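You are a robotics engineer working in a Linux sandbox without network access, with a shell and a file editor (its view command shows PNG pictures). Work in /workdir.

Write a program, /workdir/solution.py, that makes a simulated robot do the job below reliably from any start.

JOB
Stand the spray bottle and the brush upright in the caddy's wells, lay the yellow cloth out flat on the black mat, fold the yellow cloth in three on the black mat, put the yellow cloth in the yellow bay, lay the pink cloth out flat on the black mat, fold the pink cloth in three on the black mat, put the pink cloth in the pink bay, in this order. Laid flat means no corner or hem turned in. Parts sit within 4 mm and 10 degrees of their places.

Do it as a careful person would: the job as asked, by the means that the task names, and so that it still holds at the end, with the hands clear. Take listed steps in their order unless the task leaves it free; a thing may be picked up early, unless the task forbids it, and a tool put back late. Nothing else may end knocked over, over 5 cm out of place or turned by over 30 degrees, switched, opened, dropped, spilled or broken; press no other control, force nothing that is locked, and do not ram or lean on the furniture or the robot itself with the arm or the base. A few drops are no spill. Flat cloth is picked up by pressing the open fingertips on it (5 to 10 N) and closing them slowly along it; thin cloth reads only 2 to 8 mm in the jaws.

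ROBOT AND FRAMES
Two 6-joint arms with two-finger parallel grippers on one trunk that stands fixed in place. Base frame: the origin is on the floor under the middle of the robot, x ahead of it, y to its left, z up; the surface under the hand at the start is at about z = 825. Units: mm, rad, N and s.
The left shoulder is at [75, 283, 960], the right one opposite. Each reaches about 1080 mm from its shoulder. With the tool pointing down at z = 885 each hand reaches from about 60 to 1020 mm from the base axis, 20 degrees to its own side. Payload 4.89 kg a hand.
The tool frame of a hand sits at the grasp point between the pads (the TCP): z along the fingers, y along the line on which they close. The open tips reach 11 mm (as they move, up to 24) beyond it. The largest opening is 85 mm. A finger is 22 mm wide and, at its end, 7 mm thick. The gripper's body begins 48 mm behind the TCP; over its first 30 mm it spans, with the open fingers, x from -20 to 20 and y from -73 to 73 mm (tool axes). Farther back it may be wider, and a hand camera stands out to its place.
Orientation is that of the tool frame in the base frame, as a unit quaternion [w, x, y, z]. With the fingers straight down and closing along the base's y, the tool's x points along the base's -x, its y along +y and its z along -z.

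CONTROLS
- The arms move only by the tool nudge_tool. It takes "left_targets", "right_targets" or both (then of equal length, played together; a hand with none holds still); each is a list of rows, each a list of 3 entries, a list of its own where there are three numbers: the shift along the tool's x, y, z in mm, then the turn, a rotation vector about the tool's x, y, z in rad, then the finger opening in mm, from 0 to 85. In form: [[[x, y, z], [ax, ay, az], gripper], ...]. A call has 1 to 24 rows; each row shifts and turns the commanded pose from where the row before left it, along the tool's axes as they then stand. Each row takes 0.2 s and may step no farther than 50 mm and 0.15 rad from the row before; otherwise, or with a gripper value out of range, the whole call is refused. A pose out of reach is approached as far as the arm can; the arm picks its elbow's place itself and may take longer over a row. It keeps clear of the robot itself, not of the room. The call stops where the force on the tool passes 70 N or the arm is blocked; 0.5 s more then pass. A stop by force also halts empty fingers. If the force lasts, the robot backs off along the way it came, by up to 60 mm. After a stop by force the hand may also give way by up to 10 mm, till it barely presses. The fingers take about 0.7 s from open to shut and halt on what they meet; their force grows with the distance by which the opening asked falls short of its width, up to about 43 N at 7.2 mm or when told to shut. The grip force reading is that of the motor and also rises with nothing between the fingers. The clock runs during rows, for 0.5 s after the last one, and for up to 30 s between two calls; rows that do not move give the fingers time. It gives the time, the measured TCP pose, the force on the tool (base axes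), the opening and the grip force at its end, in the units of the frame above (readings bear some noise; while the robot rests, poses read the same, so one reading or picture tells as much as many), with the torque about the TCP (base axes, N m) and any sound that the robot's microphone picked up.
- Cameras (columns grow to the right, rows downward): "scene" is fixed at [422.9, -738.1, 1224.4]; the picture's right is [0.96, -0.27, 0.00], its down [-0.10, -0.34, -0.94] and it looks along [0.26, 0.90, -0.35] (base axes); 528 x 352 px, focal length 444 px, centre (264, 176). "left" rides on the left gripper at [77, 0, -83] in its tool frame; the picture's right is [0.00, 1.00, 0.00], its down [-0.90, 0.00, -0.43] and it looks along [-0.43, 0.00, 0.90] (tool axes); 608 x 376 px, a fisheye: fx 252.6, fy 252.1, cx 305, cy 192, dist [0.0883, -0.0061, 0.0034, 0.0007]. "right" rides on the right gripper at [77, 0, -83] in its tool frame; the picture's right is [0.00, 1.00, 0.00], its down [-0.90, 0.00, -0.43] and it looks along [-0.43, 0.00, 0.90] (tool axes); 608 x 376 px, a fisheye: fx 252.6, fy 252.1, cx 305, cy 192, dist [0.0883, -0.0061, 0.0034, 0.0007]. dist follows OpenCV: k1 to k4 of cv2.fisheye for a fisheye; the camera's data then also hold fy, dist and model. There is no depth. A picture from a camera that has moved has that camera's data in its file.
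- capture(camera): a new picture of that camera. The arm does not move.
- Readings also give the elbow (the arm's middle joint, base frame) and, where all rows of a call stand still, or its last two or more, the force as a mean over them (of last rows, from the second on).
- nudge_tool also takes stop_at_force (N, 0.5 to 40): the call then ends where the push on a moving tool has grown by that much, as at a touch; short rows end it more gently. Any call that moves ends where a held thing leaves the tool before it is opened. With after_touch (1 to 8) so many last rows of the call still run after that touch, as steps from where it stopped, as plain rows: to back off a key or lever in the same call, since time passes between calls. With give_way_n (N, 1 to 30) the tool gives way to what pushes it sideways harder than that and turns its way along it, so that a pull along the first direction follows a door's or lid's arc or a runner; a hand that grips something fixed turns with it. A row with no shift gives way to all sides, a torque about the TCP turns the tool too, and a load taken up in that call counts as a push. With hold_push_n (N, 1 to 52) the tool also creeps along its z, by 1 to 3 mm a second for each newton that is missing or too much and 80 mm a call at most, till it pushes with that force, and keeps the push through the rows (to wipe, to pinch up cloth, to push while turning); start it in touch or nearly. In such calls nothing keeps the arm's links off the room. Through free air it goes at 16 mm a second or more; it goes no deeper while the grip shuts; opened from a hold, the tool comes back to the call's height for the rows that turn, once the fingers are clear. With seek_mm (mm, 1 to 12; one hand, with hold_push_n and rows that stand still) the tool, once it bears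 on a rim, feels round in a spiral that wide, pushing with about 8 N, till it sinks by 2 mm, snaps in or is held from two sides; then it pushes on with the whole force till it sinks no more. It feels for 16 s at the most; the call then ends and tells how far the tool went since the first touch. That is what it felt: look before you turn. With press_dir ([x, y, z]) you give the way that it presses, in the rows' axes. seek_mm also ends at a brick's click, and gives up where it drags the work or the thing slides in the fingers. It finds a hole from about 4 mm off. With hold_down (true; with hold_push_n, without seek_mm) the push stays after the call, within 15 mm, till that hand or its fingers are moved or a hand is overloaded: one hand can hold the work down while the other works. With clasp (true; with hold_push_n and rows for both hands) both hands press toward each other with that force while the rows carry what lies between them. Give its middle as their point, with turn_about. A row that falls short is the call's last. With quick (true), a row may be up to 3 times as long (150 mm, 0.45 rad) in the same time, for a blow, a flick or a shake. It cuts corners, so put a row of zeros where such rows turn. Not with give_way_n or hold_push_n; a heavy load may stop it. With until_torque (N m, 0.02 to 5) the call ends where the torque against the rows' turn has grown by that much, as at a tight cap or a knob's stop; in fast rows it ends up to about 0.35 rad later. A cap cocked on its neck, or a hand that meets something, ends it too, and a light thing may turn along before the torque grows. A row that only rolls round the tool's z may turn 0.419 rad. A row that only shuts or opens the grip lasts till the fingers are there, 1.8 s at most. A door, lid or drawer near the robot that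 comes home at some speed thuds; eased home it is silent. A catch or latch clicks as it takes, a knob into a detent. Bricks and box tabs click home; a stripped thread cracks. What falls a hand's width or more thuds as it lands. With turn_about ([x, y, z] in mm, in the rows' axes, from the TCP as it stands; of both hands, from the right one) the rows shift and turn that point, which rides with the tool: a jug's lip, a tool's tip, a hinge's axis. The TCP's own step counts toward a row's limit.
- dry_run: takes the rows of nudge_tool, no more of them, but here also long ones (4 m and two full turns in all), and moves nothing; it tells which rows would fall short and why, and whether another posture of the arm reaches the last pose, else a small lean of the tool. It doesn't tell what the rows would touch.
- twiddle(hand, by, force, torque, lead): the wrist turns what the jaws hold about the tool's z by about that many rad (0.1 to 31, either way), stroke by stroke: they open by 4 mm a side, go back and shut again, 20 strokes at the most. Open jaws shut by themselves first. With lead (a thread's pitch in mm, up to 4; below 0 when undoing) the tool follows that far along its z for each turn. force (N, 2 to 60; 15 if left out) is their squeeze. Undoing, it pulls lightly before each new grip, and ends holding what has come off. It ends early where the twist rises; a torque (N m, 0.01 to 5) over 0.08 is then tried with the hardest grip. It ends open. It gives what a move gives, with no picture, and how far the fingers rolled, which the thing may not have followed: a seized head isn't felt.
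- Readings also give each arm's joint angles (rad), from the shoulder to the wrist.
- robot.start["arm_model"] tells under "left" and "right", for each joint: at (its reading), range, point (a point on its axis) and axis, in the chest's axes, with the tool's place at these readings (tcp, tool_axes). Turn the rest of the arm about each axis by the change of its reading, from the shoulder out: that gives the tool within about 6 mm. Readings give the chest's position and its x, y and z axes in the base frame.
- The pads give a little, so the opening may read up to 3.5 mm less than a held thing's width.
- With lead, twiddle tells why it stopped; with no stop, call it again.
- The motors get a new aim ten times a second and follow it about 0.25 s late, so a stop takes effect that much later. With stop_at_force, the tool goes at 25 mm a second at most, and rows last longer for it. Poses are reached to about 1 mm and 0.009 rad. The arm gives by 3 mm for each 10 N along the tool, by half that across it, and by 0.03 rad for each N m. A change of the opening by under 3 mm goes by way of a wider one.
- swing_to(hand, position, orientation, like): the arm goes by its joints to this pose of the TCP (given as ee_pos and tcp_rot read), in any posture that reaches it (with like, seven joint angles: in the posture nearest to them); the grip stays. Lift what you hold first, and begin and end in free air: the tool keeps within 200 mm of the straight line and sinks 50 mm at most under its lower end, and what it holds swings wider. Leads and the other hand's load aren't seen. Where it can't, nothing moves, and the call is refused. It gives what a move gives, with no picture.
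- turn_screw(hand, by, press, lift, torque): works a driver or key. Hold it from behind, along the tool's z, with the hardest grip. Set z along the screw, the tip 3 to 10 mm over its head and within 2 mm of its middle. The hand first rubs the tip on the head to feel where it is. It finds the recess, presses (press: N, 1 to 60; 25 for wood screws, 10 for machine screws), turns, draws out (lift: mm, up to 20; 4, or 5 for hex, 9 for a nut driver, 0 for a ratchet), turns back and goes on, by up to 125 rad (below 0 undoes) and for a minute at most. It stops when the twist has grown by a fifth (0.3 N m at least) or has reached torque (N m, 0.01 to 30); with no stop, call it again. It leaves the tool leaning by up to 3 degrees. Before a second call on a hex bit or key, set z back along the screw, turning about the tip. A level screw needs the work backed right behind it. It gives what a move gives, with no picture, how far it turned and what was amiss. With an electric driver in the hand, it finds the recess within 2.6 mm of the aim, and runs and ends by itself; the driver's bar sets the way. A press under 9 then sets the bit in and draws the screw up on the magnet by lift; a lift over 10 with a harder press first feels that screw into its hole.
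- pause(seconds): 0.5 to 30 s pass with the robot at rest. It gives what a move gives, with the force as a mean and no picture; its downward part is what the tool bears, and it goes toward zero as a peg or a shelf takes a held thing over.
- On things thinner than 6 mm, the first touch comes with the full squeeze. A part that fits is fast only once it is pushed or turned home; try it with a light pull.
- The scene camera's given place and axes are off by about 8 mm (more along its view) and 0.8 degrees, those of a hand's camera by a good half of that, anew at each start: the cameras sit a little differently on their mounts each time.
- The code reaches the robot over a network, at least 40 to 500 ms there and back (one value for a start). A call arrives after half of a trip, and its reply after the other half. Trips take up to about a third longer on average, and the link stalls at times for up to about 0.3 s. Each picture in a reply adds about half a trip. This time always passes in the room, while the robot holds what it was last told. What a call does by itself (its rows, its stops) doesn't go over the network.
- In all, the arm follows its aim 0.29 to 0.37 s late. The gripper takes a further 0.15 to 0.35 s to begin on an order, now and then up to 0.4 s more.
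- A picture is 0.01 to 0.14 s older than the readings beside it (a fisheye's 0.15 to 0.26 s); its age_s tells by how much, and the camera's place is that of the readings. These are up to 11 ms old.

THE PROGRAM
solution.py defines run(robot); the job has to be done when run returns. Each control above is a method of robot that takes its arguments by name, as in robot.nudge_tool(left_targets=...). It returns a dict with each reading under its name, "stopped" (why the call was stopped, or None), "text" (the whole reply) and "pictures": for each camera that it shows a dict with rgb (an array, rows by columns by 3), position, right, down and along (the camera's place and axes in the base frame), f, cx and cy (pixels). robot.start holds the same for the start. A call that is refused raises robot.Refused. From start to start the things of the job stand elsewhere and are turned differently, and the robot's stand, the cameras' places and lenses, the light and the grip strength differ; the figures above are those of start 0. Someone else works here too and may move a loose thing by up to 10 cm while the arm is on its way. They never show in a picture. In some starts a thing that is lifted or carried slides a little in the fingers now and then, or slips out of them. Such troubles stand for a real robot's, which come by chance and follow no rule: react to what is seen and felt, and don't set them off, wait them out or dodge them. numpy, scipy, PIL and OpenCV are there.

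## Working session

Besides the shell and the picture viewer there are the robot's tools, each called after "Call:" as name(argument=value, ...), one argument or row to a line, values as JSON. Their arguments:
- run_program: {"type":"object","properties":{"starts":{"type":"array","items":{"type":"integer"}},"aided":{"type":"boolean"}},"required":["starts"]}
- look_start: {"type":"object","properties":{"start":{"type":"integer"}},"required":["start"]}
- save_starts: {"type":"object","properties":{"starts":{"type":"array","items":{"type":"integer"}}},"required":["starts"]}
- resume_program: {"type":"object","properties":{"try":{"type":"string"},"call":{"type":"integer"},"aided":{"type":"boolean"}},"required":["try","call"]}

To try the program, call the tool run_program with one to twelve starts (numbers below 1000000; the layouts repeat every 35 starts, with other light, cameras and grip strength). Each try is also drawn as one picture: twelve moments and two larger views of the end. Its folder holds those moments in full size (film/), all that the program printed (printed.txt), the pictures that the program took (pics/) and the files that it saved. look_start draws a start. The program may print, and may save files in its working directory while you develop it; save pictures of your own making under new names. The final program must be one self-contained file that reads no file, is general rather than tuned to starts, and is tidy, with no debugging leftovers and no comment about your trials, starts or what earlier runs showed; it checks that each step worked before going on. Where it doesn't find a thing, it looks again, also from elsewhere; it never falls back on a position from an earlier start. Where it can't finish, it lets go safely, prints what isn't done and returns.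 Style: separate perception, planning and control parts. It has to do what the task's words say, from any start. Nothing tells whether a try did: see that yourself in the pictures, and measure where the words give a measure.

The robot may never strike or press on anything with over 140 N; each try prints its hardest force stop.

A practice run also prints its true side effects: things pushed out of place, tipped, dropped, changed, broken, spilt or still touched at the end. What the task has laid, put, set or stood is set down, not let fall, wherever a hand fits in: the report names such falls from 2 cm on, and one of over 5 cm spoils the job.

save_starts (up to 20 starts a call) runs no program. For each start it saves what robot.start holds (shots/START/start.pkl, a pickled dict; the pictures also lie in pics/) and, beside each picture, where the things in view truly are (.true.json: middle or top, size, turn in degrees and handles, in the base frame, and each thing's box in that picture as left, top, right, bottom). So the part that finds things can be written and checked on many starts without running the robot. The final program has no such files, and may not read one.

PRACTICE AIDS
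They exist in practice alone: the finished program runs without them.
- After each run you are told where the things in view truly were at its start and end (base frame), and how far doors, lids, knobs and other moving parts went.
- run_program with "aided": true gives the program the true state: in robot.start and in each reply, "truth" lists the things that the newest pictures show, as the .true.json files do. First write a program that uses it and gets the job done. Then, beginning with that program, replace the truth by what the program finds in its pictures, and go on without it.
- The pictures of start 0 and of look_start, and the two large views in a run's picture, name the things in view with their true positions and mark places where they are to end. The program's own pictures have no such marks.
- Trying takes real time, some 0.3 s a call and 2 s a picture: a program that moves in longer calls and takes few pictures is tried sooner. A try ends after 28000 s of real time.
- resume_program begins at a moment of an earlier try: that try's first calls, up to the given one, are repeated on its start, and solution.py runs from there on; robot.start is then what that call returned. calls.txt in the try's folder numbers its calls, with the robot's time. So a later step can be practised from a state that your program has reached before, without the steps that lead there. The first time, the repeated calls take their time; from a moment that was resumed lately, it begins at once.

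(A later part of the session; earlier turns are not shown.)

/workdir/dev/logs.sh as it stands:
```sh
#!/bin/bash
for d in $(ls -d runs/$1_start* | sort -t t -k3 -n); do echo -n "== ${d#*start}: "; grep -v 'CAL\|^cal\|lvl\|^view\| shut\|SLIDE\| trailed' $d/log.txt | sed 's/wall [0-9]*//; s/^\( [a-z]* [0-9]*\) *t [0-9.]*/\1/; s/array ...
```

```bash
cd /workdir && cat src/30_arms.py src/31_holds.py src/40_control.py src/41_bench.py
```

```text
# ----------------------------------------------------------------------------
# Planning: what the arms can reach
# ----------------------------------------------------------------------------

SHOULDER = {LEFT: np.array([60.0, 420.0, 960.0]), RIGHT: np.array([60.0, -420.0, 960.0])}
SIDE = {LEFT: 1.0, RIGHT: -1.0}
ARM_LENGTH, WRIST_OFFSET, WRIST_LINK, HAND_LENGTH = 788.0, 127.0, 100.0, 266.0
ROLL_RANGE = deg(160)


def arm_heading(hand, p):
    """Heading of the arm's plane with the hand at p: the middle of the wrist's roll."""
    out = (p - SHOULDER[hand])[:2]
    return heading(out) + SIDE[hand] * np.arcsin(min(WRIST_OFFSET / norm(out), 1))


def outward(hand, p):
    return unit((p - SHOULDER[hand])[:2])


def wrist(hand, p, lean):
    """Where the wrist's two outer joints meet, and the forearm's end."""
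    along = tool_axes(Pose(p, 0.0, OPEN, lean))[:, 2]
    last = p - HAND_LENGTH * along
    across = np.cross(UP, np.r_[direction(arm_heading(hand, last)), 0.0])
    middle = last - WRIST_LINK * unit(np.cross(along, across))
    return middle, middle + SIDE[hand] * WRIST_OFFSET * across


def reaches(hand, p, lean=UPRIGHT):
    return norm(wrist(hand, p, lean)[1] - SHOULDER[hand]) <= ARM_LENGTH


def lean_to_reach(hand, p, toward=None, start=UPRIGHT):
    """The least further lean, outward or along a given way, that brings p within reach."""
    toward = outward(hand, p) if toward is None else toward
    for angle in deg(np.arange(0, 52, 2.0)):
        if reaches(hand, p, start + angle * toward):
            break
    return start + angle * toward


def within_reach(hand, pose):
    """The pose, leaning outward if the arm needs that to get there."""
    return pose if reaches(hand, pose.p, pose.lean) else pose._replace(lean=lean_to_reach(hand, pose.p))


def in_roll_range(hand, p, yaw):
    return abs(yaw - arm_heading(hand, p)) <= ROLL_RANGE


def tip_rise(opening):
    """How far open fingertips stay short of shut ones."""
    return np.interp(opening, [0, 20, 40, 60, 85], [0.0, -0.2, 1.2, 5.0, 13.0])


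def hand_balls(hand, pose):
    """Balls that enclose a hand with its camera and wrist: centres and radii."""
    half = pose.grip / 2
    fingers = ((half + 4, 10, 13), (half + 10, -15, 16), (half / 2 + 30, -40, 20), (half / 4 + 42, -68, 21))
    balls = np.array([(0, s * y, z, r) for s in (-1, 1) for y, z, r in fingers]
                     + [(0, 0, -100, 42), (0, 0, -150, 44), (0, 0, -200, 44), (0, 0, -250, 48),
                        (84, 0, -92, 30), (60, 0, -125, 28), (-52, 0, -150, 26)], float)
    middle, forearm = wrist(hand, pose.p, pose.lean)
    links = [middle, (middle + forearm) / 2, forearm]
    return np.r_[tcp(pose) + balls[:, :3] @ tool_axes(pose).T, links], np.r_[balls[:, 3], 55, 55, 58]


def gap_between(left, right):
    (a, ra), (b, rb) = hand_balls(LEFT, left), hand_balls(RIGHT, right)
    return (norm(a[:, None] - b) - ra[:, None] - rb).min()


class Obstacles:
    """The table, the caddy as a block, and other things as posts: by name, rows of x, y, top and radius."""

    def __init__(self, caddy):
        self.caddy, self.posts = caddy, {}

    def note(self, thing, sighting):
        self.posts[thing.name] = np.array([np.r_[centre[:2], centre[2] + radius, radius] for centre, radius in
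                                           zip(*thing_balls(thing, sighting.foot, sighting.axis))])

    def room(self, hand, pose, without=None):
        """How far a hand stays off them; its fingertips may touch the table."""
        centres, radii = hand_balls(hand, pose)
        return min((centres[:, 2] - TABLE_Z - radii)[radii > 16].min(), self.room_for(centres, radii, without))

    def room_for(self, centres, radii, without=None):
        local = self.caddy.local(centres)
        outside = np.c_[np.abs(local[:, :2]) - CADDY_SIZE / 2, local[:, 2] - WELL_DEPTH]
        gaps = [room_among(posts, centres, radii) for name, posts in self.posts.items() if name != without]
        return min([(norm(np.maximum(outside, 0)) - radii).min()] + gaps)


def room_among(posts, centres, radii):
    aside = norm(centres[:, None, :2] - posts[:, :2]) - posts[:, 3]
    above = centres[:, 2:] - posts[:, 2]
    return (np.hypot(np.maximum(aside, 0), np.maximum(above, 0)) - radii[:, None]).min(initial=np.inf)


def thing_balls(thing, foot, axis):
    radius = max(part[2] for part in thing.parts)
    along = np.linspace(radius, thing.length - radius, 5)
    return foot + along[:, None] * axis, np.full(5, radius)


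# ----------------------------------------------------------------------------
# Planning: how the left hand holds the bottle and the brush
# ----------------------------------------------------------------------------

# A hold on a standing thing: the fingertips' height on it, the fingers' angle to it (below 0 with the
# camera on the upper side), and the opening that the hand comes with.
Hold = namedtuple("Hold", "height tilt opening")
HOLDS = {BOTTLE.name: [Hold(48.0, deg(tilt), 70.0) for tilt in (0, -20, -30)],
         BRUSH.name: [Hold(36.0, deg(tilt), 50.0) for tilt in (-30, -36, -42)]}
RIGHTING_TILT = deg(45)
CLEAR = 140.0                   # height at which the fingers pass over everything on the table
YAWS = deg(np.arange(-360, 361, 10.0))


def holding_pose(hold, foot, yaw):
    """The hand's pose with that hold on a thing that stands on foot."""
    lean = hold.tilt * direction(yaw)
    return Pose(foot + np.r_[8 * lean, hold.height], yaw, hold.opening, lean)


def raised(pose, by):
    return pose._replace(p=pose.p + by * UP)


class HoldPlanner:
    """Chooses holds and headings that the left arm reaches, with the most room round the hand."""

    def __init__(self, obstacles):
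        self.obstacles = obstacles

    def _room(self, thing, pose):
        """The room round a pose and over it, as far as that matters; None if it is out of reach."""
        if all(in_roll_range(LEFT, p.p, p.yaw) and reaches(LEFT, p.p, p.lean) for p in (pose, raised(pose, 60.0))):
            return min(self.obstacles.room(LEFT, pose, thing.name), 18.0)
        return None

    def _best_yaw(self, thing, hold, foot, liking):
        options = [(self._room(thing, holding_pose(hold, foot, yaw)), yaw) for yaw in YAWS]
        options = [(room + liking(yaw), yaw) for room, yaw in options if room is not None and room > 0]
        return max(options, default=(None, None))[1]

    def placing(self, thing, foot, holds):
        """The first of these holds, with its yaw, in which the thing can be stood on a place."""
        for hold in holds:
            yaw = self._best_yaw(thing, hold, foot, lambda yaw: -2 * abs(yaw - arm_heading(LEFT, foot)))
            if yaw is not None:
                return hold, yaw
        raise Failed(f"the {thing.name}'s place is out of reach")

    def picking(self, thing, hold, foot, later_yaw, heaps):
        """The yaw at which to take a standing thing, with the fingers off the heaps of cloth."""
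        def liking(yaw):
            cloth = room_among(heaps, *hand_balls(LEFT, holding_pose(hold, foot, yaw)))
            return 0.5 * min(cloth, 10.0) - 1.5 * abs(yaw - later_yaw)
        yaw = self._best_yaw(thing, hold, foot, liking)
        if yaw is None:
            raise Failed(f"the {thing.name} stands out of reach")
        return yaw

    def across(self, thing, sighting, tilt):
        """The pose in which to take a lying thing, with the fingers tilted toward its foot."""
        p = sighting.foot + 0.45 * thing.length * sighting.axis + (2 + 11 * np.sin(tilt) - thing.width / 2) * UP
        middle = arm_heading(LEFT, p)
        off = wrap(heading(sighting.axis) - middle, 0.0, 2 * np.pi if tilt else np.pi)
        yaw = middle + np.clip(off, -ROLL_RANGE, ROLL_RANGE)
        lean = -tilt * direction(yaw) if tilt else lean_to_reach(LEFT, p, direction(yaw))
        return Pose(p, yaw, thing.width + 26.0, lean)

    def can_right(self, thing, sighting):
        """Whether a lying thing can be taken so that a quarter turn of the wrist stands it up."""
        pose = self.across(thing, sighting, RIGHTING_TILT)
        return reaches(LEFT, raised(pose, 130.0).p, pose.lean) and self.obstacles.room(LEFT, pose, thing.name) > -2

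    def carrying(self, thing, hold, start, end, heaps):
        """The lowest clear way that keeps a thing upright from one foot and yaw to another."""
        steps = np.linspace(0, 1, int(norm(end[0] - start[0]) / 25 + abs(end[1] - start[1]) / ROW_TURN / 2) + 2)
        for lift in (50.0, 70.0, 100.0, 135.0):
            feet = [np.r_[start[0][:2] * (1 - t) + end[0][:2] * t, TABLE_Z + lift] for t in steps]
            poses = [holding_pose(hold, foot, start[1] * (1 - t) + end[1] * t) for foot, t in zip(feet, steps)]
            loads = [thing_balls(thing, foot, UP) for foot in feet]
            if min([self.obstacles.room(LEFT, pose, thing.name) for pose in poses[1:-1]]
                   + [self.obstacles.room_for(*load, thing.name) for load in loads]
                   + [room_among(heaps, *load) for load in loads]) > 8.0:
                break
        return [pose._replace(grip=0.0) for pose in poses]


# ----------------------------------------------------------------------------
# Control: the two hands
# ----------------------------------------------------------------------------

MAX_ROWS, ROW_TURN = 24, 0.145
GIVE = 0.3                      # mm that the arm yields along the tool for each newton


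class Hands:
    """Moves the hands to poses in the base frame and keeps the latest readings."""

    def __init__(self, robot):
        self.robot, self.reading = robot, robot.start
        self.aim = {h: self._measured(h, min(self.width(h), OPEN)) for h in HANDS}
        self.mount_error = {h: np.zeros(6) for h in HANDS}

    def pos(self, hand):
        return np.array(self.reading[hand + "_ee_pos"], float) + TIP * self.axes(hand)[:, 2]

    def axes(self, hand):
        w, x, y, z = self.reading[hand + "_tcp_rot"]
        return Rotation.from_quat([x, y, z, w]).as_matrix()

    def width(self, hand):
        return float(self.reading[hand + "_gripper_width"])

    def force(self, hand):
        return np.array(self.reading[hand + "_ft_force"], float)

    def look(self, hand):
        picture = self.robot.capture(camera=hand)["pictures"][hand]
        return View(picture, hand, self.width(hand), self.mount_error[hand])

    def move(self, goals, step=45.0, rest=0, **options):
        """Takes each hand through its poses, both in step. False if the move ended early."""
        return self.play(self.paths(goals, step, rest), **options)

    def paths(self, goals, step=45.0, rest=0):
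        goals = {h: [g] if isinstance(g, Pose) else list(g) for h, g in goals.items()}
        at = {h: self.aim[h] for h in goals}
        paths = {h: [] for h in goals}
        for leg in range(max(len(g) for g in goals.values())):
            to = {h: Pose(*(old if new is None else new for old, new in zip(at[h], g[min(leg, len(g) - 1)])))
                  for h, g in goals.items()}
            rows = int(np.ceil(max(self._rows_needed(at[h], to[h], step) for h in goals)))
            for h in goals:
                paths[h] += [blend(at[h], to[h], k / rows)._replace(grip=to[h].grip) for k in range(1, rows + 1)]
            at = to
        return {h: path + path[-1:] * rest for h, path in paths.items()}

    def least_gap(self, paths):
        """How near the hands come to each other on these paths."""
        rows = len(next(iter(paths.values())))
        return min(gap_between(*(paths[h][k] if h in paths else self.aim[h] for h in HANDS)) for k in range(rows))

    @staticmethod
    def _rows_needed(a, b, step):
        return max(norm(b.p - a.p) / step, np.hypot(b.yaw - a.yaw, norm(b.lean - a.lean)) / ROW_TURN, 1)

    def play(self, paths, **options):
        DEBUG_gap(self, paths)
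        for first in range(0, len(next(iter(paths.values()))), MAX_ROWS):
            part = {h: path[first:first + MAX_ROWS] for h, path in paths.items()}
            rows = {h + "_targets": self._rows(h, path) for h, path in part.items()}
            self.reading = self.robot.nudge_tool(**rows, **options)
            arrived = [self._follow(h, path, options) for h, path in part.items()]
            if self.reading["stopped"] or not all(arrived):
                DEBUG_stop(self, part, arrived)
                return False
        return True

    def press(self, paths, push, **options):
        """Plays paths while the hands keep pushing straight down."""
        options["hold_push_n"] = push
        if len(paths) == 1:
            (hand,) = paths
            options["press_dir"] = (-UP @ tool_axes(self.aim[hand])).tolist()
        return self.play(paths, **options)

    def _rows(self, hand, path):
        rows, last = [], self.aim[hand]
        for pose in path:
            back = tool_axes(last).T
            turn = Rotation.from_matrix(back @ tool_axes(pose)).as_rotvec()
            rows.append([(back @ (tcp(pose) - tcp(last))).tolist(), turn.tolist(), float(np.clip(pose.grip, 0, OPEN))])
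            last = pose
        return rows

    def _measured(self, hand, grip):
        yaw, lean = yaw_and_lean(self.axes(hand))
        return Pose(self.pos(hand), wrap(yaw, arm_heading(hand, self.pos(hand))), grip, lean)

    def _follow(self, hand, path, options):
        """Keeps the aim in step with the robot's commanded pose. False if the hand fell short."""
        end = path[-1]
        here = self._measured(hand, end.grip)
        askew = Rotation.from_matrix(tool_axes(end).T @ self.axes(hand)).magnitude()
        pressed = "hold_push_n" in options
        arrived = (norm(end.p - here.p) < 15.0 or pressed) and askew < 0.06
        DEBUG_follow(self, hand, path, here, askew, options)
        if self.reading["stopped"] or not arrived:
            self.aim[hand] = end._replace(p=here.p) if askew < 0.02 else here
        elif pressed:
            self.aim[hand] = end._replace(p=here.p - GIVE * self.force(hand)[2] * UP)
        elif norm(self.force(hand)) < 4.0 and norm(end.p - here.p) > 1.5:
            self.aim[hand] = end._replace(p=here.p)
        else:
            self.aim[hand] = end
        return arrived


# ----------------------------------------------------------------------------
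# Control: getting about over the table
# ----------------------------------------------------------------------------

PARKED = {LEFT: (-150.0, 330.0), RIGHT: (60.0, -310.0)}


class Bench:
    """The hands at work over the mat."""

    def __init__(self, hands, mat):
        self.hands, self.mat = hands, mat

    def where(self, hand):
        return self.mat.local(self.hands.aim[hand].p)

    def parked(self, hand):
        p = self.mat.world(PARKED[hand], 200.0)
        middle = arm_heading(hand, p)
        return Pose(p, np.clip(self.hands.aim[hand].yaw, middle - 2.2, middle + 2.2), OPEN, UPRIGHT)

    def alone(self, hand, goal):
        """Takes one hand to a pose and the other out of its way."""
        self.travel({hand: goal, OTHER[hand]: self.parked(OTHER[hand])})

    def _route(self, hand, goal, detour=0.0):
        """Up, across and down to a pose; a detour leads round by a place farther from the other hand."""
        aim, here, there = self.hands.aim[hand], self.where(hand), self.mat.local(goal.p)
        if norm((there - here)[:2]) < 45 and abs(goal.yaw - aim.yaw) < 0.5 and not detour:
            return [goal]
        other = self.where(OTHER[hand])[:2]
        start, end = (self.mat.world(p[:2] + detour * unit(p[:2] - other), max(p[2], CLEAR)) for p in (here, there))
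        return [within_reach(hand, aim._replace(p=start)), within_reach(hand, goal._replace(p=end)), goal]

    def travel(self, goals):
        """Takes hands to their poses: together, or one by one where they would meet."""
        orders = ([list(goals)], [[h] for h in goals], [[h] for h in reversed(goals)])
        ways = [(order, detour) for detour in (0.0, 40.0, 90.0) for order in orders]
        least = min(LEAST_GAP, gap_between(*(self.hands.aim[h] for h in HANDS))) - 2
        way = next((way for way in ways if self._gap_on(goals, *way) >= least), None)
        if way is None and len(goals) == 2:
            self.hands.move({h: self._route(h, self.parked(h), 40.0) for h in HANDS})
            way = max(ways, key=lambda way: self._gap_on(goals, *way))
        if way is None:
            way = max(ways, key=lambda way: self._gap_on(goals, *way))
        if self._gap_on(goals, *way) < least - 12:
            raise Failed("the hands are in each other's way")
        for group in way[0]:
            self.hands.move({h: self._route(h, goals[h], way[1]) for h in group})

    def _gap_on(self, goals, order, detour):
        hands, start, gaps = self.hands, dict(self.hands.aim), []
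        for group in order:
            paths = hands.paths({h: self._route(h, goals[h], detour) for h in group})
            gaps.append(hands.least_gap(paths))
            hands.aim.update({h: path[-1] for h, path in paths.items()})
        hands.aim = start
        return min(gaps)
```

```bash
cd /workdir && cat src/42_thing_hand.py src/50_scene.py src/51_things_job.py dev/e11.py dev/dbg.py
```

```text
# ----------------------------------------------------------------------------
# Control: handling the bottle and the brush
# ----------------------------------------------------------------------------

class ThingHand(Bench):
    """The left hand as it takes a thing, carries it and stands it down."""

    def has(self, thing):
        return thing.width - 4.5 < self.hands.width(LEFT) < thing.width + 4.5

    def over(self, pose):
        """Goes to where the hand looks down on a pose from above everything."""
        above = Pose(np.r_[pose.p[:2], self.mat.origin[2] + CLEAR], pose.yaw, OPEN, UPRIGHT)
        self.travel({LEFT: within_reach(LEFT, above)})

    def reach_down(self, pose):
        """Lowers the open hand to a pose. False if it met something on the way."""
        self.hands.move({LEFT: [pose._replace(p=np.r_[pose.p[:2], self.hands.aim[LEFT].p[2]])]})
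        return self.hands.move({LEFT: pose}, step=6.0, stop_at_force=6.0)

    def shut_on(self, thing):
        opening = self.hands.aim[LEFT].grip
        self.hands.move({LEFT: [Pose(grip=w) for w in np.linspace(opening, thing.width - 8, 6)] + [Pose(grip=0.0)]}, rest=2)
        say(self.hands, ' shut', LEFT)
        return self.has(thing)

    def carry(self, thing, poses):
        """Goes through poses. False if the thing has left the fingers."""
        self.hands.move({LEFT: poses}, step=30.0)
        say(self.hands, ' carried', LEFT)
        return self.has(thing)

    def lower(self, seated, from_height):
        """Lowers the load to a touch on its way to a pose; tells how high over that the hand ended."""
        self.hands.move({LEFT: raised(seated, from_height)}, step=15.0, rest=2)
        miss = self.hands.pos(LEFT) - raised(seated, from_height).p
        self.hands.aim[LEFT] = self.hands.aim[LEFT]._replace(p=self.hands.pos(LEFT))
        log('   miss', miss.round(1))
        self.hands.move({LEFT: [raised(seated, from_height - 2), raised(seated, -5.0)]}, step=2.2, stop_at_force=3.0)
        log('   lowered', (self.hands.pos(LEFT) - seated.p).round(1), self.hands.force(LEFT), self.hands.reading['stopped'])
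        return (self.hands.pos(LEFT) - seated.p)[2]

    def insert(self, thing, seated):
        """Stands the load in a well, feeling for the bore if it lands on the rim. True if it is in."""
        if self.lower(seated, WELL_DEPTH + 15.0) > WELL_DEPTH / 2 and self.has(thing):
            self.hands.press({LEFT: [self.hands.aim[LEFT]] * 4}, 8.0, seek_mm=5.0)
            log('   seek', (self.hands.pos(LEFT) - seated.p).round(1), self.hands.force(LEFT), self.hands.reading['text'].split('chest axes')[-1][50:], self.hands.reading['stopped'])
        return (self.hands.pos(LEFT) - seated.p)[2] < WELL_DEPTH / 2

    def let_go(self, thing, opening):
        """Eases off the push, opens the fingers and rises clear."""
        hands = self.hands
        eased = Pose(hands.pos(LEFT) + 0.3 * UP)
        hands.move({LEFT: [eased] + [Pose(grip=w) for w in np.linspace(thing.width - 4, opening, 6)]}, rest=2)
        self.rise()

    def rise(self):
        aim = self.hands.aim[LEFT]
        self.hands.move({LEFT: within_reach(LEFT, raised(aim, max(CLEAR - self.where(LEFT)[2], 0.0)))}, step=20.0)


# ----------------------------------------------------------------------------
# The job: getting to know the table
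# ----------------------------------------------------------------------------

# Each hand's poses (place, height, heading on the mat) for pictures that measure its camera's mount.
MOUNT_VIEWS = ((LEFT, (-40, 60), 206, 90), (LEFT, (0, -50), 125, -75), (RIGHT, (60, 0), 206, 15), (RIGHT, (-50, 0), 125, 165))


class Scene:
    """The mat and the caddy, and what the hands have to keep clear of."""

    def __init__(self, hands):
        self.hands = hands
        self.mat = self._measure_mat()
        self.bench = Bench(hands, self.mat)
        self.obstacles = Obstacles(None)
        self.wells = {}

    def _measure_mat(self):
        hands = self.hands
        views = [View(hands.robot.start["pictures"][h], h, hands.width(h)) for h in HANDS]
        for shift in ((0, 0), (60, 80), (60, -160), (-120, 80)):
            if any(shift):
                hands.move({h: Pose(hands.aim[h].p + np.r_[shift, 0]) for h in HANDS})
                views = [hands.look(h) for h in HANDS]
            mat = find_mat(views)
            if mat is None:
                continue
            bench = Bench(hands, mat)
            for hand, place, height, turn in MOUNT_VIEWS:
                bench.alone(hand, Pose(mat.world(place, height), mat.yaw + deg(turn), OPEN, UPRIGHT))
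                views.append(hands.look(hand))
            mat, mounts, scatter = fit_mounts(views, mat)
            log("CAL", mat.origin.round(2).tolist(), ",", round(float(np.degrees(mat.yaw)), 3), ",", [mounts[h].round(5).tolist() for h in HANDS], "#", scatter); say(hands, "cal")
            if scatter < 1.0:
                hands.mount_error = mounts
                return mat
        raise Failed("the mat was not found")

    def floor_at(self, p):
        """The height of the table, the mat or the caddy's floor under a point; None off the table."""
        place = self.mat.local(p)[:2]
        if place.min() < TABLE_EDGE - 10 or place.max() > 520:
            return None
        if (np.abs(self.obstacles.caddy.local(p)[:2]) < CADDY_SIZE / 2).all():
            return self.obstacles.caddy.origin[2]
        return self.mat.origin[2] if np.abs(place).max() < MAT_SIDE / 2 else TABLE_Z

    def measure_caddy(self):
        """Looks down on the caddy, which stands loose, and notes where it and its wells now are."""
        known = self.obstacles.caddy
        places = [self.mat.world(place) for place in ((300, 0), (300, 140), (200, -60), (380, 20))]
        for place in ([known.world((17, -30))] if known else []) + places:
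            pose = Pose(np.r_[place[:2], self.mat.origin[2] + 231], self.mat.yaw, OPEN, UPRIGHT)
            self.bench.alone(RIGHT, within_reach(RIGHT, pose))
            view = self.hands.look(RIGHT)
            caddy = (known and fit_caddy(view, known)) or find_caddy(view)
            if caddy:
                log('CADDY', caddy.origin.round(1), round(np.degrees(caddy.yaw), 2))
                self.obstacles.caddy = caddy
                return view
        raise Failed("the caddy was not found")


# ----------------------------------------------------------------------------
# The job: the bottle and the brush into their wells
# ----------------------------------------------------------------------------

GOOD_MATCH, MOST_TRIES = 0.55, 7
# Where the left hand stands to look for them, and the way it looks.
LOOKOUTS = (((-90, 300), U), ((-90, 140), U), ((-90, 400), U), ((60, 300), U), ((-60, -20), U), ((0, 230), V),
            ((120, 100), U), ((0, 380), -V), ((100, -40), U))
SPARE_PLACE, FAR_ASIDE = (20.0, 20.0), (240.0, -420.0)


class ThingsJob:
    def __init__(self, scene):
        self.scene, self.hands, self.mat, self.obstacles = scene, scene.hands, scene.mat, scene.obstacles
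        self.work, self.planner = ThingHand(scene.hands, scene.mat), HoldPlanner(scene.obstacles)
        self.sightings, self.heaps = {}, np.zeros((0, 4))

    # Looking

    def _note(self, thing, sighting):
        self.sightings[thing.name] = sighting
        self.obstacles.note(thing, sighting)

    def _spot(self, view):
        """Notes the things that a view shows; gives their sightings by name."""
        shades, seen = Shades(view), {}
        for thing in THINGS:
            sighting = find_thing(shades, thing, self.scene.floor_at)
            if sighting and sighting.match > GOOD_MATCH:
                seen[thing.name] = sighting
                self._note(thing, sighting)
                shades.strike_off(thing, sighting)
            log('   spot', thing.name, sighting and (sighting.foot.round(1), sighting.axis.round(2), round(sighting.match, 2)))
        return seen

    def _note_heaps(self, view):
        outlines = [find_cloth(view, self.mat, colour, lambda u, v: v > MAT_SIDE / 2 + 50 * (u > 150), (60, 300), h=12.0)
                    for colour in DYES]
        rims = [self.mat.world(outline.points[::12])[:, :2] for outline in outlines if outline]
        if rims:
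            self.heaps = np.array([(x, y, TABLE_Z + 45, 2.0) for x, y in np.concatenate(rims)])

    def _search(self, thing):
        """Looks for a thing from one place after another, till it and all others are found."""
        found = None
        for k, (place, look) in enumerate(LOOKOUTS):
            pose = Pose(self.mat.world(place, 240.0), self.mat.yaw + heading(look), OPEN, UPRIGHT)
            self.work.alone(LEFT, within_reach(LEFT, pose))
            view = self.hands.look(LEFT)
            if k == 0:
                self._note_heaps(view)
            found = self._spot(view).get(thing.name, found)
            if found and (len(self.sightings) == len(THINGS) or k >= 2):
                return found
        raise Failed(f"the {thing.name} was not found")

    def _still_there(self, thing, sighting, shades):
        """The sighting made exact with one more picture; None if that shows the thing gone from there."""
        shades.append(Shades(self.hands.look(LEFT)))
        near = refine(shades[-1:], thing, sighting, 2.0, 0.5)
        log('   near', near.foot.round(1), round(near.match, 2))
        if near.match < 0.5:
            return None
        return refine(shades, thing, near, 1.0, 0.125) if norm(near.foot - sighting.foot) < 4 else near

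    def _lean_in_well(self, thing, view):
        """How far a thing leans in its well; None if it isn't there."""
        shades, foot = Shades(view), self.obstacles.caddy.world(thing.well)
        tilt, match = climb(lambda x: shades.match(thing, Sighting(foot, unit(np.r_[x, 100.0])), WELL_DEPTH + 8),
                            (0.0, 0.0), 4.0, 0.5)
        log('   inwell', thing.name, tilt, round(match, 2))
        return np.arctan(norm(tilt) / 100) if match > 0.45 else None

    # Doing

    def stand_in_well(self, thing):
        for _ in range(MOST_TRIES):
            view = self.scene.measure_caddy()
            caddy, lean = self.obstacles.caddy, self._lean_in_well(thing, view)
            if lean is not None and lean < deg(7):
                self._note(thing, Sighting(caddy.world(thing.well), UP))
                return
            well = find_well(view, caddy, thing)
            well = caddy.world(thing.well) if well is None else well
            sighting = self._search(thing) if lean is None else Sighting(well, UP)
            if sighting.axis[2] > 0.5:
                self._move_to_well(thing, sighting, well)
            elif self.planner.can_right(thing, sighting):
                self._stand_up(thing, sighting)
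            else:
                self._lay_handy(thing, sighting)
        raise Failed(f"the {thing.name} could not be stood in its well")

    def _take(self, thing, sighting, pose_for):
        """Grips a thing, looking again over it and beside it. Gives its last sighting; None if it has none."""
        work, shades = self.work, []
        work.over(pose_for(sighting))
        sighting = self._still_there(thing, sighting, shades)
        if sighting is None:
            return None
        self._note(thing, sighting)
        pose = pose_for(sighting)
        arrived = work.reach_down(pose)
        sighting = self._still_there(thing, sighting, shades) or sighting
        if arrived and norm(pose_for(sighting).p - pose.p) < 5 and work.shut_on(thing):
            return sighting
        work.let_go(thing, pose.grip)
        return None

    def _move_to_well(self, thing, sighting, well):
        work, planner = self.work, self.planner
        hold, end_yaw = planner.placing(thing, well, HOLDS[thing.name])
        yaw = planner.picking(thing, hold, sighting.foot, end_yaw, self.heaps)
        log('PICK', thing.name, sighting.foot.round(1), np.degrees([hold.tilt, yaw, end_yaw]).round())
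        sighting = self._take(thing, sighting, lambda seen: holding_pose(hold, seen.foot, yaw))
        if sighting is None:
            return
        ahead = (holding_pose(hold, sighting.foot, yaw).p - self.hands.pos(LEFT))[:2] @ direction(yaw)
        log('   ahead %.1f' % ahead, sighting.foot.round(1))
        well = well - np.r_[ahead * direction(end_yaw), 0.0]
        if DEBUG_drop(self, thing, hold, sighting, yaw): return
        if work.carry(thing, planner.carrying(thing, hold, (sighting.foot, yaw), (well, end_yaw), self.heaps)):
            if not work.insert(thing, holding_pose(hold, well, end_yaw)._replace(grip=0.0)) and work.has(thing):
                self._stand_aside(thing, hold, well, end_yaw)
        work.let_go(thing, thing.width + 22)

    def _stand_aside(self, thing, hold, foot, yaw):
        """Takes the held thing to a free place on the mat and lowers it there."""
        spare = self.mat.world(SPARE_PLACE)
        end_yaw = self.planner.placing(thing, spare, [hold])[1]
        if self.work.carry(thing, self.planner.carrying(thing, hold, (foot, yaw), (spare, end_yaw), self.heaps)):
            self.work.lower(holding_pose(hold, spare, end_yaw)._replace(grip=0.0), 25.0)

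    def _stand_up(self, thing, sighting):
        """Takes a thing that lies, turns it upright and stands it on the mat."""
        log('RIGHTING', thing.name, sighting.foot.round(), sighting.axis.round(2))
        self.work.travel({RIGHT: self.work.parked(RIGHT)._replace(p=self.mat.world(FAR_ASIDE, 200.0))})
        if self._take(thing, sighting, lambda seen: self.planner.across(thing, seen, RIGHTING_TILT)):
            lifted = raised(self.hands.aim[LEFT], 130.0)
            hold = Hold(0.45 * thing.length, RIGHTING_TILT, thing.width + 26.0)
            if self.work.carry(thing, [lifted, lifted._replace(lean=-lifted.lean)]):
                self._stand_aside(thing, hold, lifted.p, lifted.yaw)
            self.work.let_go(thing, hold.opening)

    def _lay_handy(self, thing, sighting):
        """Takes a thing that lies awkwardly and lays it on the mat, across the arm's way."""
        log('HANDY', thing.name, sighting.foot.round(), sighting.axis.round(2))
        if self._take(thing, sighting, lambda seen: self.planner.across(thing, seen, 0.0)):
            aim, spare = self.hands.aim[LEFT], self.mat.world(SPARE_PLACE, 2.0)
            yaw = arm_heading(LEFT, spare) + np.copysign(np.pi / 2, aim.yaw - arm_heading(LEFT, aim.p))
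            laid = Pose(spare, yaw, 0.0, turned(aim.lean, yaw - aim.yaw))
            if self.work.carry(thing, [raised(aim, CLEAR), raised(laid, CLEAR)]):
                self.work.lower(laid, 20.0)
            self.work.let_go(thing, thing.width + 26.0)
_drop = set()
def DEBUG_drop(J, thing, hold, sighting, yaw):
    if thing.name not in _drop: return False
    _drop.discard(thing.name); rng = np.random.default_rng(VAR)
    spot = J.mat.world(rng.uniform(-40, 60, 2)); y = rng.uniform(-2, 1.2)
    poses = J.planner.carrying(thing, hold, (sighting.foot, yaw), (spot, y), J.heaps)
    J.hands.move({LEFT: poses}, step=30.)
    a = J.hands.aim[LEFT]
    J.hands.move({LEFT: [a._replace(p=a.p + J.mat.along(np.array([20., 10.])) * k, grip=60.) for k in (1, 2, 3, 4, 5)]})
    log('DROPPED', thing.name); J.work.rise(); return True
def run(robot):
    global VAR
    VAR = variant(robot)
    if VAR % 3 == 0: _drop.add(THINGS[VAR // 3 % 2].name)
    H = Hands(robot)
    try:
        S = Scene(H); J = ThingsJob(S)
        for thing in THINGS:
            J.stand_in_well(thing); say(H, 'DONE ' + thing.name)
    except Failed as e: log('FAILED', e)
    say(H, 'end')

import time, json, os
T0 = time.time()
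def truth(r, name):
    for t in r.get('truth') or []:
        if t['name'] == name: return t
def log(*a):
    with open('log.txt', 'a') as f: print(*a, file=f)
def say(H, tag, *hs):
    r = H.reading
    log(tag, 't', r['t'], *[f"{h[0]} w{r[h + '_gripper_width']}" for h in hs], 'wall %.0f' % (time.time() - T0))
def load_view(f, hand=None, opening=85, mount=np.zeros(6)):
    p = json.load(open(f[:-4] + '.json')); p['rgb'] = cv2.imread(f)[..., ::-1].copy()
    return View(p, hand or ('left' if 'left' in f else 'right'), opening, mount)
np.set_printoptions(precision=2, suppress=True, linewidth=160)
_n = [0]
def DEBUG_outline(rgb, grid, o, tag=''):
    img = np.ascontiguousarray(rgb[..., ::-1]); step = grid[0, 1, 0] - grid[0, 0, 0]
    px = lambda p: (int((p[0] - grid[0, 0, 0]) / step), int((grid[0, 0, 1] - p[1]) / step))
    for p in o.points[::6]: cv2.circle(img, px(p), 1, (255, 255, 0))
    for p in o.points[o.hidden]: cv2.circle(img, px(p), 1, (255, 0, 255))
    for k in o.corners:
        cv2.line(img, px(k.at - 3 * k.inward), px(k.at - 14 * k.inward), (0, 0, 255), 2)
        cv2.putText(img, '%d' % (100 * k.trust), px(k.at - 22 * k.inward), 0, 1.1, (0, 200, 0), 3)
    cv2.putText(img, 'A=%d' % (o.area / 100), (5, img.shape[0] - 10), 0, 1.2, (0, 0, 255), 2)
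    _n[0] += 1
    cv2.imwrite('top_%02d%s.jpg' % (_n[0], tag), img)

def DEBUG_stop(H, part, arrived):
    st = H.reading['stopped']
    if st and 'as much as was asked' in st: return
    log('  !! SHORT', st, *[(h, p[-1].p.round(), round(float(np.degrees(p[-1].yaw))), H.pos(h), round(float(np.degrees(H.aim[h].yaw)))) for h, p in part.items()], H.reading['text'].split('chest axes')[-1][50:])
def variant(robot):
    x = round(float(robot.start['pictures']['left']['position'][0]))
    return {517: 0, 485: 1, 482: 2, 483: 2, 305: 3, 545: 4, 477: 5}.get(x, 0)
def DEBUG_follow(H, hand, path, here, askew, options):
    with open('follow.txt', 'a') as f:
        print(H.reading['t'], hand, 'err', (here.p - path[-1].p).round(1), 'askew %.3f' % askew, 'laststep %.0f' % (norm(path[-1].p - path[-2].p) if len(path) > 1 else -1), 'F', H.force(hand), options, bool(H.reading['stopped']), file=f)
def DEBUG_gap(H, paths):
    g = H.least_gap(paths)
    if g < 10: log('  !! GAP', round(g), 't', H.reading['t'])
_s = [0]
def DEBUG_snap(H, hand, tag):
    _s[0] += 1; cv2.imwrite('s%02d_%s_%s.jpg' % (_s[0], hand[0], tag), H.look(hand).rgb[40:310, 155:455, ::-1])

def DEBUG_level(H, hands, idle):
    for h in hands:
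        ax = direction(H.aim[h].yaw)
        log('   lvl', h[0], 'tilt %.1f' % (1000 * H.axes(h)[2, 1]), 'tq %.0f' % ((H.torque(h) - idle[h])[:2] @ ax), 'Fz %.1f' % H.force(h)[2], 'z %.1f' % (H.pos(h)[2] - 827 + tip_rise(H.aim[h].grip)))
def variant(robot): return int(robot.start['pictures']['left']['rgb'].astype(int).sum()) % 1009

def DEBUG_caddy(m, n, p, grow):
    side = {}
    for mi, ni, pi in zip(m, n, p): side.setdefault(('yp'[int(pi[0] > 0)], int(ni[0]), int(ni[1])), []).append(mi)
    log('   caddyfit grow %.2f' % grow, {''.join(map(str, k)): (round(float(np.median(v)), 1), len(v)) for k, v in sorted(side.items())})
def DEBUG_well(thing, circle, good): log('   wellfit', thing.name, circle.round(2), good.sum())
```

```bash
cd /workdir && for s in 1000 1002 1005 1008 1012 1021 1026 1027 1033; do echo "=== $s"; grep -v 'caddyfit\|spot\|CAL\|^cal\|wellfit\|^stopped' runs/016_start$s/log.txt | sed 's/wall [0-9]*//; s/stopped in row.*asked.*//; s/  */ /g' | cut -c1-70 | tr '\n' ';'; echo; done; ls runs/016_start1001/pics | head -30
```

```text
=== 1000
CADDY [ 773.4 -151.9 829. ] -44.98; inwell spray bottle [0. 0.] 0.0;PICK spray bottle [642.3 214.2 825. ] [ 0. -20. -40.]; near [641.3 213.7 825. ] 0.76; near [642.1 213.9 825. ] 0.86; shut t 49.5 l w33.1 ; ahead -1.0 [641.8 214. 825. ]; carried t 54.5 l w33.1 ; miss [-0. 0.2 0.5]; lowered [0.1 0.3 3.9] [-0.1 -0.4 0.5] ;CADDY [ 773.3 -152.2 829. ] -45.02; inwell spray bottle [0.5 0.5] 0.58;DONE spray bottle t 69.2 ;CADDY [ 773.2 -152.2 829. ] -45.01; inwell brush [0. 0.] 0.0;PICK brush [713. 350.1 825. ] [-30. 100. 100.]; near [714.5 349.6 825. ] 0.61; near [713.7 350.1 825. ] 0.89; shut t 94.0 l w16.0 ; ahead 1.2 [714.2 350. 825. ]; carried t 101.4 l w16.0 ; miss [-0.5 -0.9 0.3]; lowered [0.7 0.2 0.7] [ 0.6 0. -0.1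] ;CADDY [ 773.5 -152.1 829. ] -45.04; inwell brush [-2. 3.] 0.71;DONE brush t 118.7 ;end t 118.7 ;
=== 1002
CADDY [ 773.2 -152.2 829. ] -45.03; inwell spray bottle [0. 0.] 0.0;PICK spray bottle [610.2 269.1 825. ] [ 0. -40. -40.]; near [610.7 270.1 825. ] 0.68; near [611.1 270.5 825. ] 0.74; shut t 56.4 l w33.0 ; ahead -1.1 [610.7 270.4 825. ];DROPPED spray bottle;CADDY [ 773.6 -151.9 829. ] -45.11; inwell spray bottle [0. 0.] 0.0;RIGHTING spray bottle [614. 2. 844.] [-0.74 -0.67 0. ]; near [617.1 5. 844. ] 0.74; near [617.5 4.8 844. ] 0.84; shut t 102.3 l w33.2 ; carried t 106.6 l w33.2 ; carried t 114.1 l w33.2 ; miss [-0.6 -0. 0.3]; lowered [ 0.8 -0.1 1.5] [ 0.2 -0.1 1.9] ;CADDY [ 773.6 -152.3 829. ] -45.07; inwell spray bottle [0. 0.] 0.0;PICK spray bottle [567.8 39.4 827. ] [ 0. -40. -40.]; near [569.3 41.9 827. ] 0.85; near [569.3 42.8 827. ] 0.86; shut t 149.4 l w33.2 ; ahead -0.2 [569.3 42.4 827. ]; carried t 153.0 l w33.2 ; miss [ 0.5 -0.1 -0.8]; lowered [ 0.5 0.1 -1. ] [0.3 1.1 0.4] ;CADDY [ 773.3 -152.3 829. ] -45.05; inwell spray bottle [2. 0.] 0.6;DONE spray bottle t 168.7 ;CADDY [ 773.1 -152.3 829. ] -45.02; inwell brush [0. 0.] 0.0;PICK brush [630. 206.2 825. ] [-30. 100. 100.]; near [631. 207.2 825. ] 0.66; near [630.4 207.5 825. ] 0.89; shut t 193.2 l w16.2 ; ahead -0.1 [630.6 207.5 825. ]; carried t 199.0 l w16.2 ; miss [ 1.3 -0.6 -0.5]; lowered [ 0.1 -0. 24.9] [ 1.5 0.5 -0.5] ; seek [-1.3 2.5 -0.6] [-8.3 2.3 9.1] 04, 0.0001, 1.0]] None; !! SHORT None ('right', array([ 764., -186., 1058.]), -45, array([ 76;CADDY [ 771.9 -150.8 829. ] -45.73; inwell brush [0.5 2. ] 0.74;DONE brush t 232.5 ;end t 232.5 ;
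=== 1005
CADDY [ 773.3 -152.4 829. ] -44.99; inwell spray bottle [0. 0.] 0.0;PICK spray bottle [622.1 240.3 825. ] [ 0. -40. -40.]; near [622.1 241.3 825. ] 0.67; near [622.8 241.1 825. ] 0.79; shut t 56.9 l w33.9 ; ahead 0.9 [622.4 241.3 825. ]; carried t 62.1 l w33.9 ; miss [-0.3 -0.7 1.1]; lowered [ 0.3 0.2 -0.4] [0.4 1.1 0. ] ;CADDY [ 773.4 -152.2 829. ] -45.03; inwell spray bottle [1. 0.] 0.61;DONE spray bottle t 78.5 ;CADDY [ 773.4 -152.3 829. ] -44.99; inwell brush [0. 0.] 0.0;PICK brush [681.3 364.1 825. ] [-30. 100. 100.]; near [680.8 365.1 825. ] 0.58; near [679.7 364.8 825. ] 0.86; shut t 107.8 l w16.0 ; ahead 0.5 [680. 364.8 825. ]; carried t 115.9 l w16.0 ; miss [ 0.7 0.8 -0.6]; lowered [-0.1 0.4 -0.7] [ 0.2 -0.2 2. ] ;CADDY [ 773.3 -152.4 829. ] -45.0; inwell brush [-1.5 2. ] 0.73;DONE brush t 133.0 ;end t 133.0 ;
=== 1008
CADDY [ 844.7 -151.7 829. ] -44.97; inwell spray bottle [0. 0.] 0.0;PICK spray bottle [708.3 247.1 825. ] [-20. 80. 80.]; near [707.8 246.6 825. ] 0.66; near [708. 246.8 825. ] 0.8; shut t 55.1 l w33.6 ; ahead 1.2 [707.9 246.9 825. ]; carried t 60.1 l w33.6 ; miss [-0.2 -0.7 -0. ]; lowered [ 0.7 0.5 24. ] [ 0.2 -0.4 -0.7] ; seek [-1. 8.6 -0.4] [-8.7 -1.8 7.1] 0.0, 1.0]] None;CADDY [ 843.7 -147. 829. ] -46.37; inwell spray bottle [1. 1.5] 0.49;DONE spray bottle t 91.0 ;CADDY [ 843.8 -146. 829. ] -46.41; inwell brush [0. 0.] 0.0;PICK brush [693.2 307.4 825. ] [-36. 130. 120.]; near [694.2 307.9 825. ] 0.5;CADDY [ 843.1 -146.4 829. ] -46.38; inwell brush [0. 0.] 0.0;PICK brush [693.1 307.2 825. ] [-36. 130. 120.]; near [693.6 307.7 825. ] 0.52; near [693.8 308.1 825. ] 0.93; shut t 141.0 l w16.1 ; ahead -0.5 [694. 308.1 825. ];DROPPED brush;CADDY [ 842.7 -146.5 829. ] -46.41; inwell brush [0. 0.] 0.0;PICK brush [613.2 6.7 827. ] [-36. 120. 120.];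 near [614.2 7.7 827. ] 0.76; near [610.2 5.9 827. ] 0.96; shut t 183.5 l w15.8 ; ahead 1.0 [610.2 5.9 827. ]; carried t 188.1 l w15.8 ; miss [ 0.6 -0.5 -0. ]; lowered [ 0.6 -0.1 -0.2] [ 0. 1.6 -0.8] ;CADDY [ 843.6 -146.5 829. ] -46.38; inwell brush [-1. 2.] 0.75;DONE brush t 205.3 ;end t 205.3 ;
=== 1012
CADDY [ 774.5 -152.6 829. ] -44.97; inwell spray bottle [0. 0.] 0.0;PICK spray bottle [649.4 244.2 825. ] [ 0. -50. -40.]; near [647.9 243.7 825. ] 0.69; near [648.9 243.5 825. ] 0.77; shut t 47.8 l w33.5 ; ahead -0.6 [648.5 243.7 825. ]; carried t 53.3 l w33.5 ; miss [-1.1 -0.4 2.3]; lowered [-0.3 0.1 2. ] [-0.5 -0.3 -0.1] ;CADDY [ 774.1 -153.1 829. ] -45.05; inwell spray bottle [ 1. -0.5] 0.59;DONE spray bottle t 69.4 ;CADDY [ 774.3 -152.9 829. ] -44.99; inwell brush [0. 0.] 0.0;PICK brush [668.4 196.9 825. ] [-30. 50. 100.]; near [668.9 197.4 825. ] 0.7; near [668.6 198.1 825. ] 0.87; shut t 91.8 l w15.5 ; ahead -0.3 [668.7 197.9 825. ];DROPPED brush;CADDY [ 775.1 -153.2 829. ] -45.06; inwell brush [0. 0.] 0.0;PICK brush [574.2 44.8 827. ] [-30. 100. 100.]; near [574.2 44.8 827. ] 0.77; near [574. 45.6 827. ] 0.91; shut t 123.3 l w16.0 ; ahead -0.9 [573.9 45.2 827. ]; carried t 128.0 l w16.0 ; miss [ 0.7 1.2 -0.4]; lowered [ 0.4 0.1 25.6] [-0.8 0.2 -0.6] ; !! SHORT stopped in row 4 (left hand): it sank and bears again, or is; seek [-0.3 0.3 -0.5] [0.3 0.1 1.2] 0]];CADDY [ 774.5 -152.7 829. ] -45.02; inwell brush [0. 2.] 0.75;DONE brush t 148.3 ;end t 148.3 ;
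=== 1021
CADDY [ 772.9 -153.4 829. ] -44.97; inwell spray bottle [0. 0.] 0.0;PICK spray bottle [648.6 224.5 825. ] [ 0. 0. -40.]; near [647.6 225. 825. ] 0.7; near [648.3 225.2 825. ] 0.78; shut t 51.1 l w33.8 ; ahead -0.4 [648.3 225. 825. ]; carried t 56.6 l w33.8 ; miss [-1. -0.1 -0.3]; lowered [ 0.7 0.4 25.2] [0.4 1.9 0.5] ; !! SHORT stopped in row 4 (left hand): it sank and bears again, or is; seek [1.2 1.1 0.2] [-0.2 -0.6 0.6] 0]];CADDY [ 773.2 -153.5 829. ] -45.06; inwell spray bottle [ 0.5 -0.5] 0.58;DONE spray bottle t 74.3 ;CADDY [ 772.8 -153.2 829. ] -45.02; inwell brush [0. 0.] 0.0;PICK brush [602.7 287.8 825. ] [-30. 100. 100.]; near [602.2 287.3 825. ] 0.65; near [600.9 287.9 825. ] 0.88; shut t 99.5 l w15.4 ; ahead 1.7 [601.3 287.8 825. ]; carried t 106.9 l w15.4 ; miss [-0.2 -1. -1.8]; lowered [ 0.6 -0.4 27.2] [-0.4 1.1 0. ] ; !! SHORT stopped in row 4 (left hand): it sank and bears again, or is; seek [1.2 0.8 1.5] [ 0.6 -0.1 1.1] 0.0, 1.0]];CADDY [ 773.3 -153.3 829. ] -44.98; inwell brush [-1. 2.] 0.75;DONE brush t 125.0 ;end t 125.0 ;
=== 1026
CADDY [ 809.1 -187.7 829. ] -44.79; inwell spray bottle [0. 0.] 0.0;PICK spray bottle [636. 266.6 825. ] [-20. 70. 70.]; near [635.5 265.6 825. ] 0.67; near [635.3 265.9 825. ] 0.81; shut t 55.9 l w33.6 ; ahead 0.0 [635.5 265.9 825. ]; carried t 61.3 l w33.6 ; miss [-0.5 -0.5 -0.7]; lowered [ 0.2 -0.3 0.4] [-0.2 0.6 -0.1] ;CADDY [ 809.5 -188. 829. ] -44.86; inwell spray bottle [0.5 0.5] 0.59;DONE spray bottle t 76.3 ;CADDY [ 808.9 -188. 829. ] -44.91; inwell brush [0. 0.] 0.0;PICK brush [774.7 318.4 825. ] [-42. 110. 110.]; near [775.2 316.4 825. ] 0.53; near [775.4 317.5 825. ] 0.92; shut t 102.8 l w15.5 ; ahead 0.9 [775.5 317.5 825. ]; carried t 110.5 l w15.5 ; miss [ 0.8 0.9 -0.4]; lowered [-0.5 0.6 24.8] [-0.1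 -0.3 -0.4] ; !! SHORT stopped in row 4 (left hand): it sank and bears again, or is; seek [-0.3 1. -0.8] [-0.3 -0.4 0.9] 0]];CADDY [ 809.2 -188.1 829. ] -44.9; inwell brush [-1.5 0. ] 0.72;DONE brush t 129.0 ;end t 129.0 ;
=== 1027
CADDY [ 809.5 -118.5 829. ] -44.99; inwell spray bottle [0. 0.] 0.0;PICK spray bottle [667.8 295.5 825. ] [ 0. 30. -40.]; near [667.3 297. 825. ] 0.69; near [667.3 297.5 825. ] 0.83; shut t 55.5 l w34.0 ; ahead -0.1 [667.3 297.4 825. ]; carried t 62.4 l w34.0 ; miss [-0.4 1.3 0.7]; lowered [-0.2 -0.7 26.5] [-1.4 1. -0.2] ; !! SHORT stopped in row 4 (left hand): it sank and bears again, or is; seek [0.5 1.4 0.1] [0.1 0.4 0.8] 0]];CADDY [ 809.3 -118.3 829. ] -45.02; inwell spray bottle [1. 0.] 0.57;DONE spray bottle t 80.3 ;CADDY [ 809.7 -118.2 829. ] -45.06; inwell brush [0. 0.] 0.0;PICK brush [677.3 363.2 825. ] [-30. 110. 100.]; near [676.8 363.2 825. ] 0.52; near [676.6 363.9 825. ] 0.89; shut t 107.8 l w15.6 ; ahead 2.4 [676.7 363.9 825. ]; carried t 115.3 l w15.6 ; miss [ 1.6 -0.8 0.9]; lowered [-0.4 1.1 23.8] [-0.6 0.8 -0.5] ; !! SHORT stopped in row 4 (left hand): it sank and bears again, or is; seek [ 0.6 0.5 -1.4] [-1. 0.9 0.5] 0.0, 1.0]];CADDY [ 809.8 -119.3 829. ] -44.89; inwell brush [-1. 2.] 0.73;DONE brush t 139.8 ;end t 139.8 ;
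=== 1033
CADDY [ 773.3 -152.3 829. ] -44.97; inwell spray bottle [0. 0.] 0.0;PICK spray bottle [657.9 217.1 825. ] [ 0. -40. -40.]; near [658.4 218.1 825. ] 0.66; near [658.8 218.1 825. ] 0.79; shut t 53.9 l w33.8 ; ahead -3.0 [658.8 218.1 825. ]; carried t 59.2 l w33.8 ; miss [ 0.4 -0.3 1.6]; lowered [-0.3 -0.9 25.4] [-0.5 1.6 1. ] ; seek [-1.2 -5.7 -0.6] [4.7 4.8 4.2] 001, 1.0]] None;CADDY [ 771.5 -156.1 829. ] -44.02; inwell spray bottle [0. 1.] 0.55;DONE spray bottle t 92.6 ;CADDY [ 770.7 -156. 829. ] -43.98; inwell brush [0. 0.] 0.0;PICK brush [689.4 163.2 825. ] [-30. 100. 100.]; near [689.4 163.2 825. ] 0.62; near [689.4 163.2 825. ] 0.86; shut t 119.5 l w16.0 ; ahead -0.2 [689.4 163.2 825. ]; carried t 124.5 l w16.0 ; miss [ 1. -0.9 0.4]; lowered [0.4 1.7 2.3] [ 1.1 -0.1 -0.6] ;CADDY [ 771. -156. 829.] -43.96; inwell brush [-2.5 2. ] 0.73;DONE brush t 140.6 ;end t 140.6 ;
000_left.json
000_left.png
000_right.json
000_right.png
000_scene.json
000_scene.png
003_left.json
003_left.png
006_left.json
006_left.png
008_right.json
008_right.png
011_right.json
011_right.png
014_right.json
014_right.png
016_left.json
016_left.png
019_left.json
019_left.png
021_left.json
021_left.png
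026_left.json
026_left.png
038_right.json
038_right.png
041_right.json
041_right.png
043_left.json
043_left.png
```

```bash
cd /workdir && ls runs/016_start1001/pics | grep left.png | head -20 | tr '\n' ' '; python3 -c "
import cv2,numpy as np,glob
fs=sorted(glob.glob('runs/016_start1001/pics/*left.png'))[7:11]
print(fs)
im=[cv2.imread(f) for f in fs]
cv2.imwrite('/tmp/a.png',np.vstack([np.hstack(im[:2]),np.hstack(im[2:4])]))"
```

```text
000_left.png 003_left.png 006_left.png 016_left.png 019_left.png 021_left.png 026_left.png 043_left.png 046_left.png 049_left.png 054_left.png 056_left.png 059_left.png 064_left.png 066_left.png 069_left.png 074_left.png 076_left.png 079_left.png 084_left.png ['runs/016_start1001/pics/043_left.png', 'runs/016_start1001/pics/046_left.png', 'runs/016_start1001/pics/049_left.png', 'runs/016_start1001/pics/054_left.png']
```

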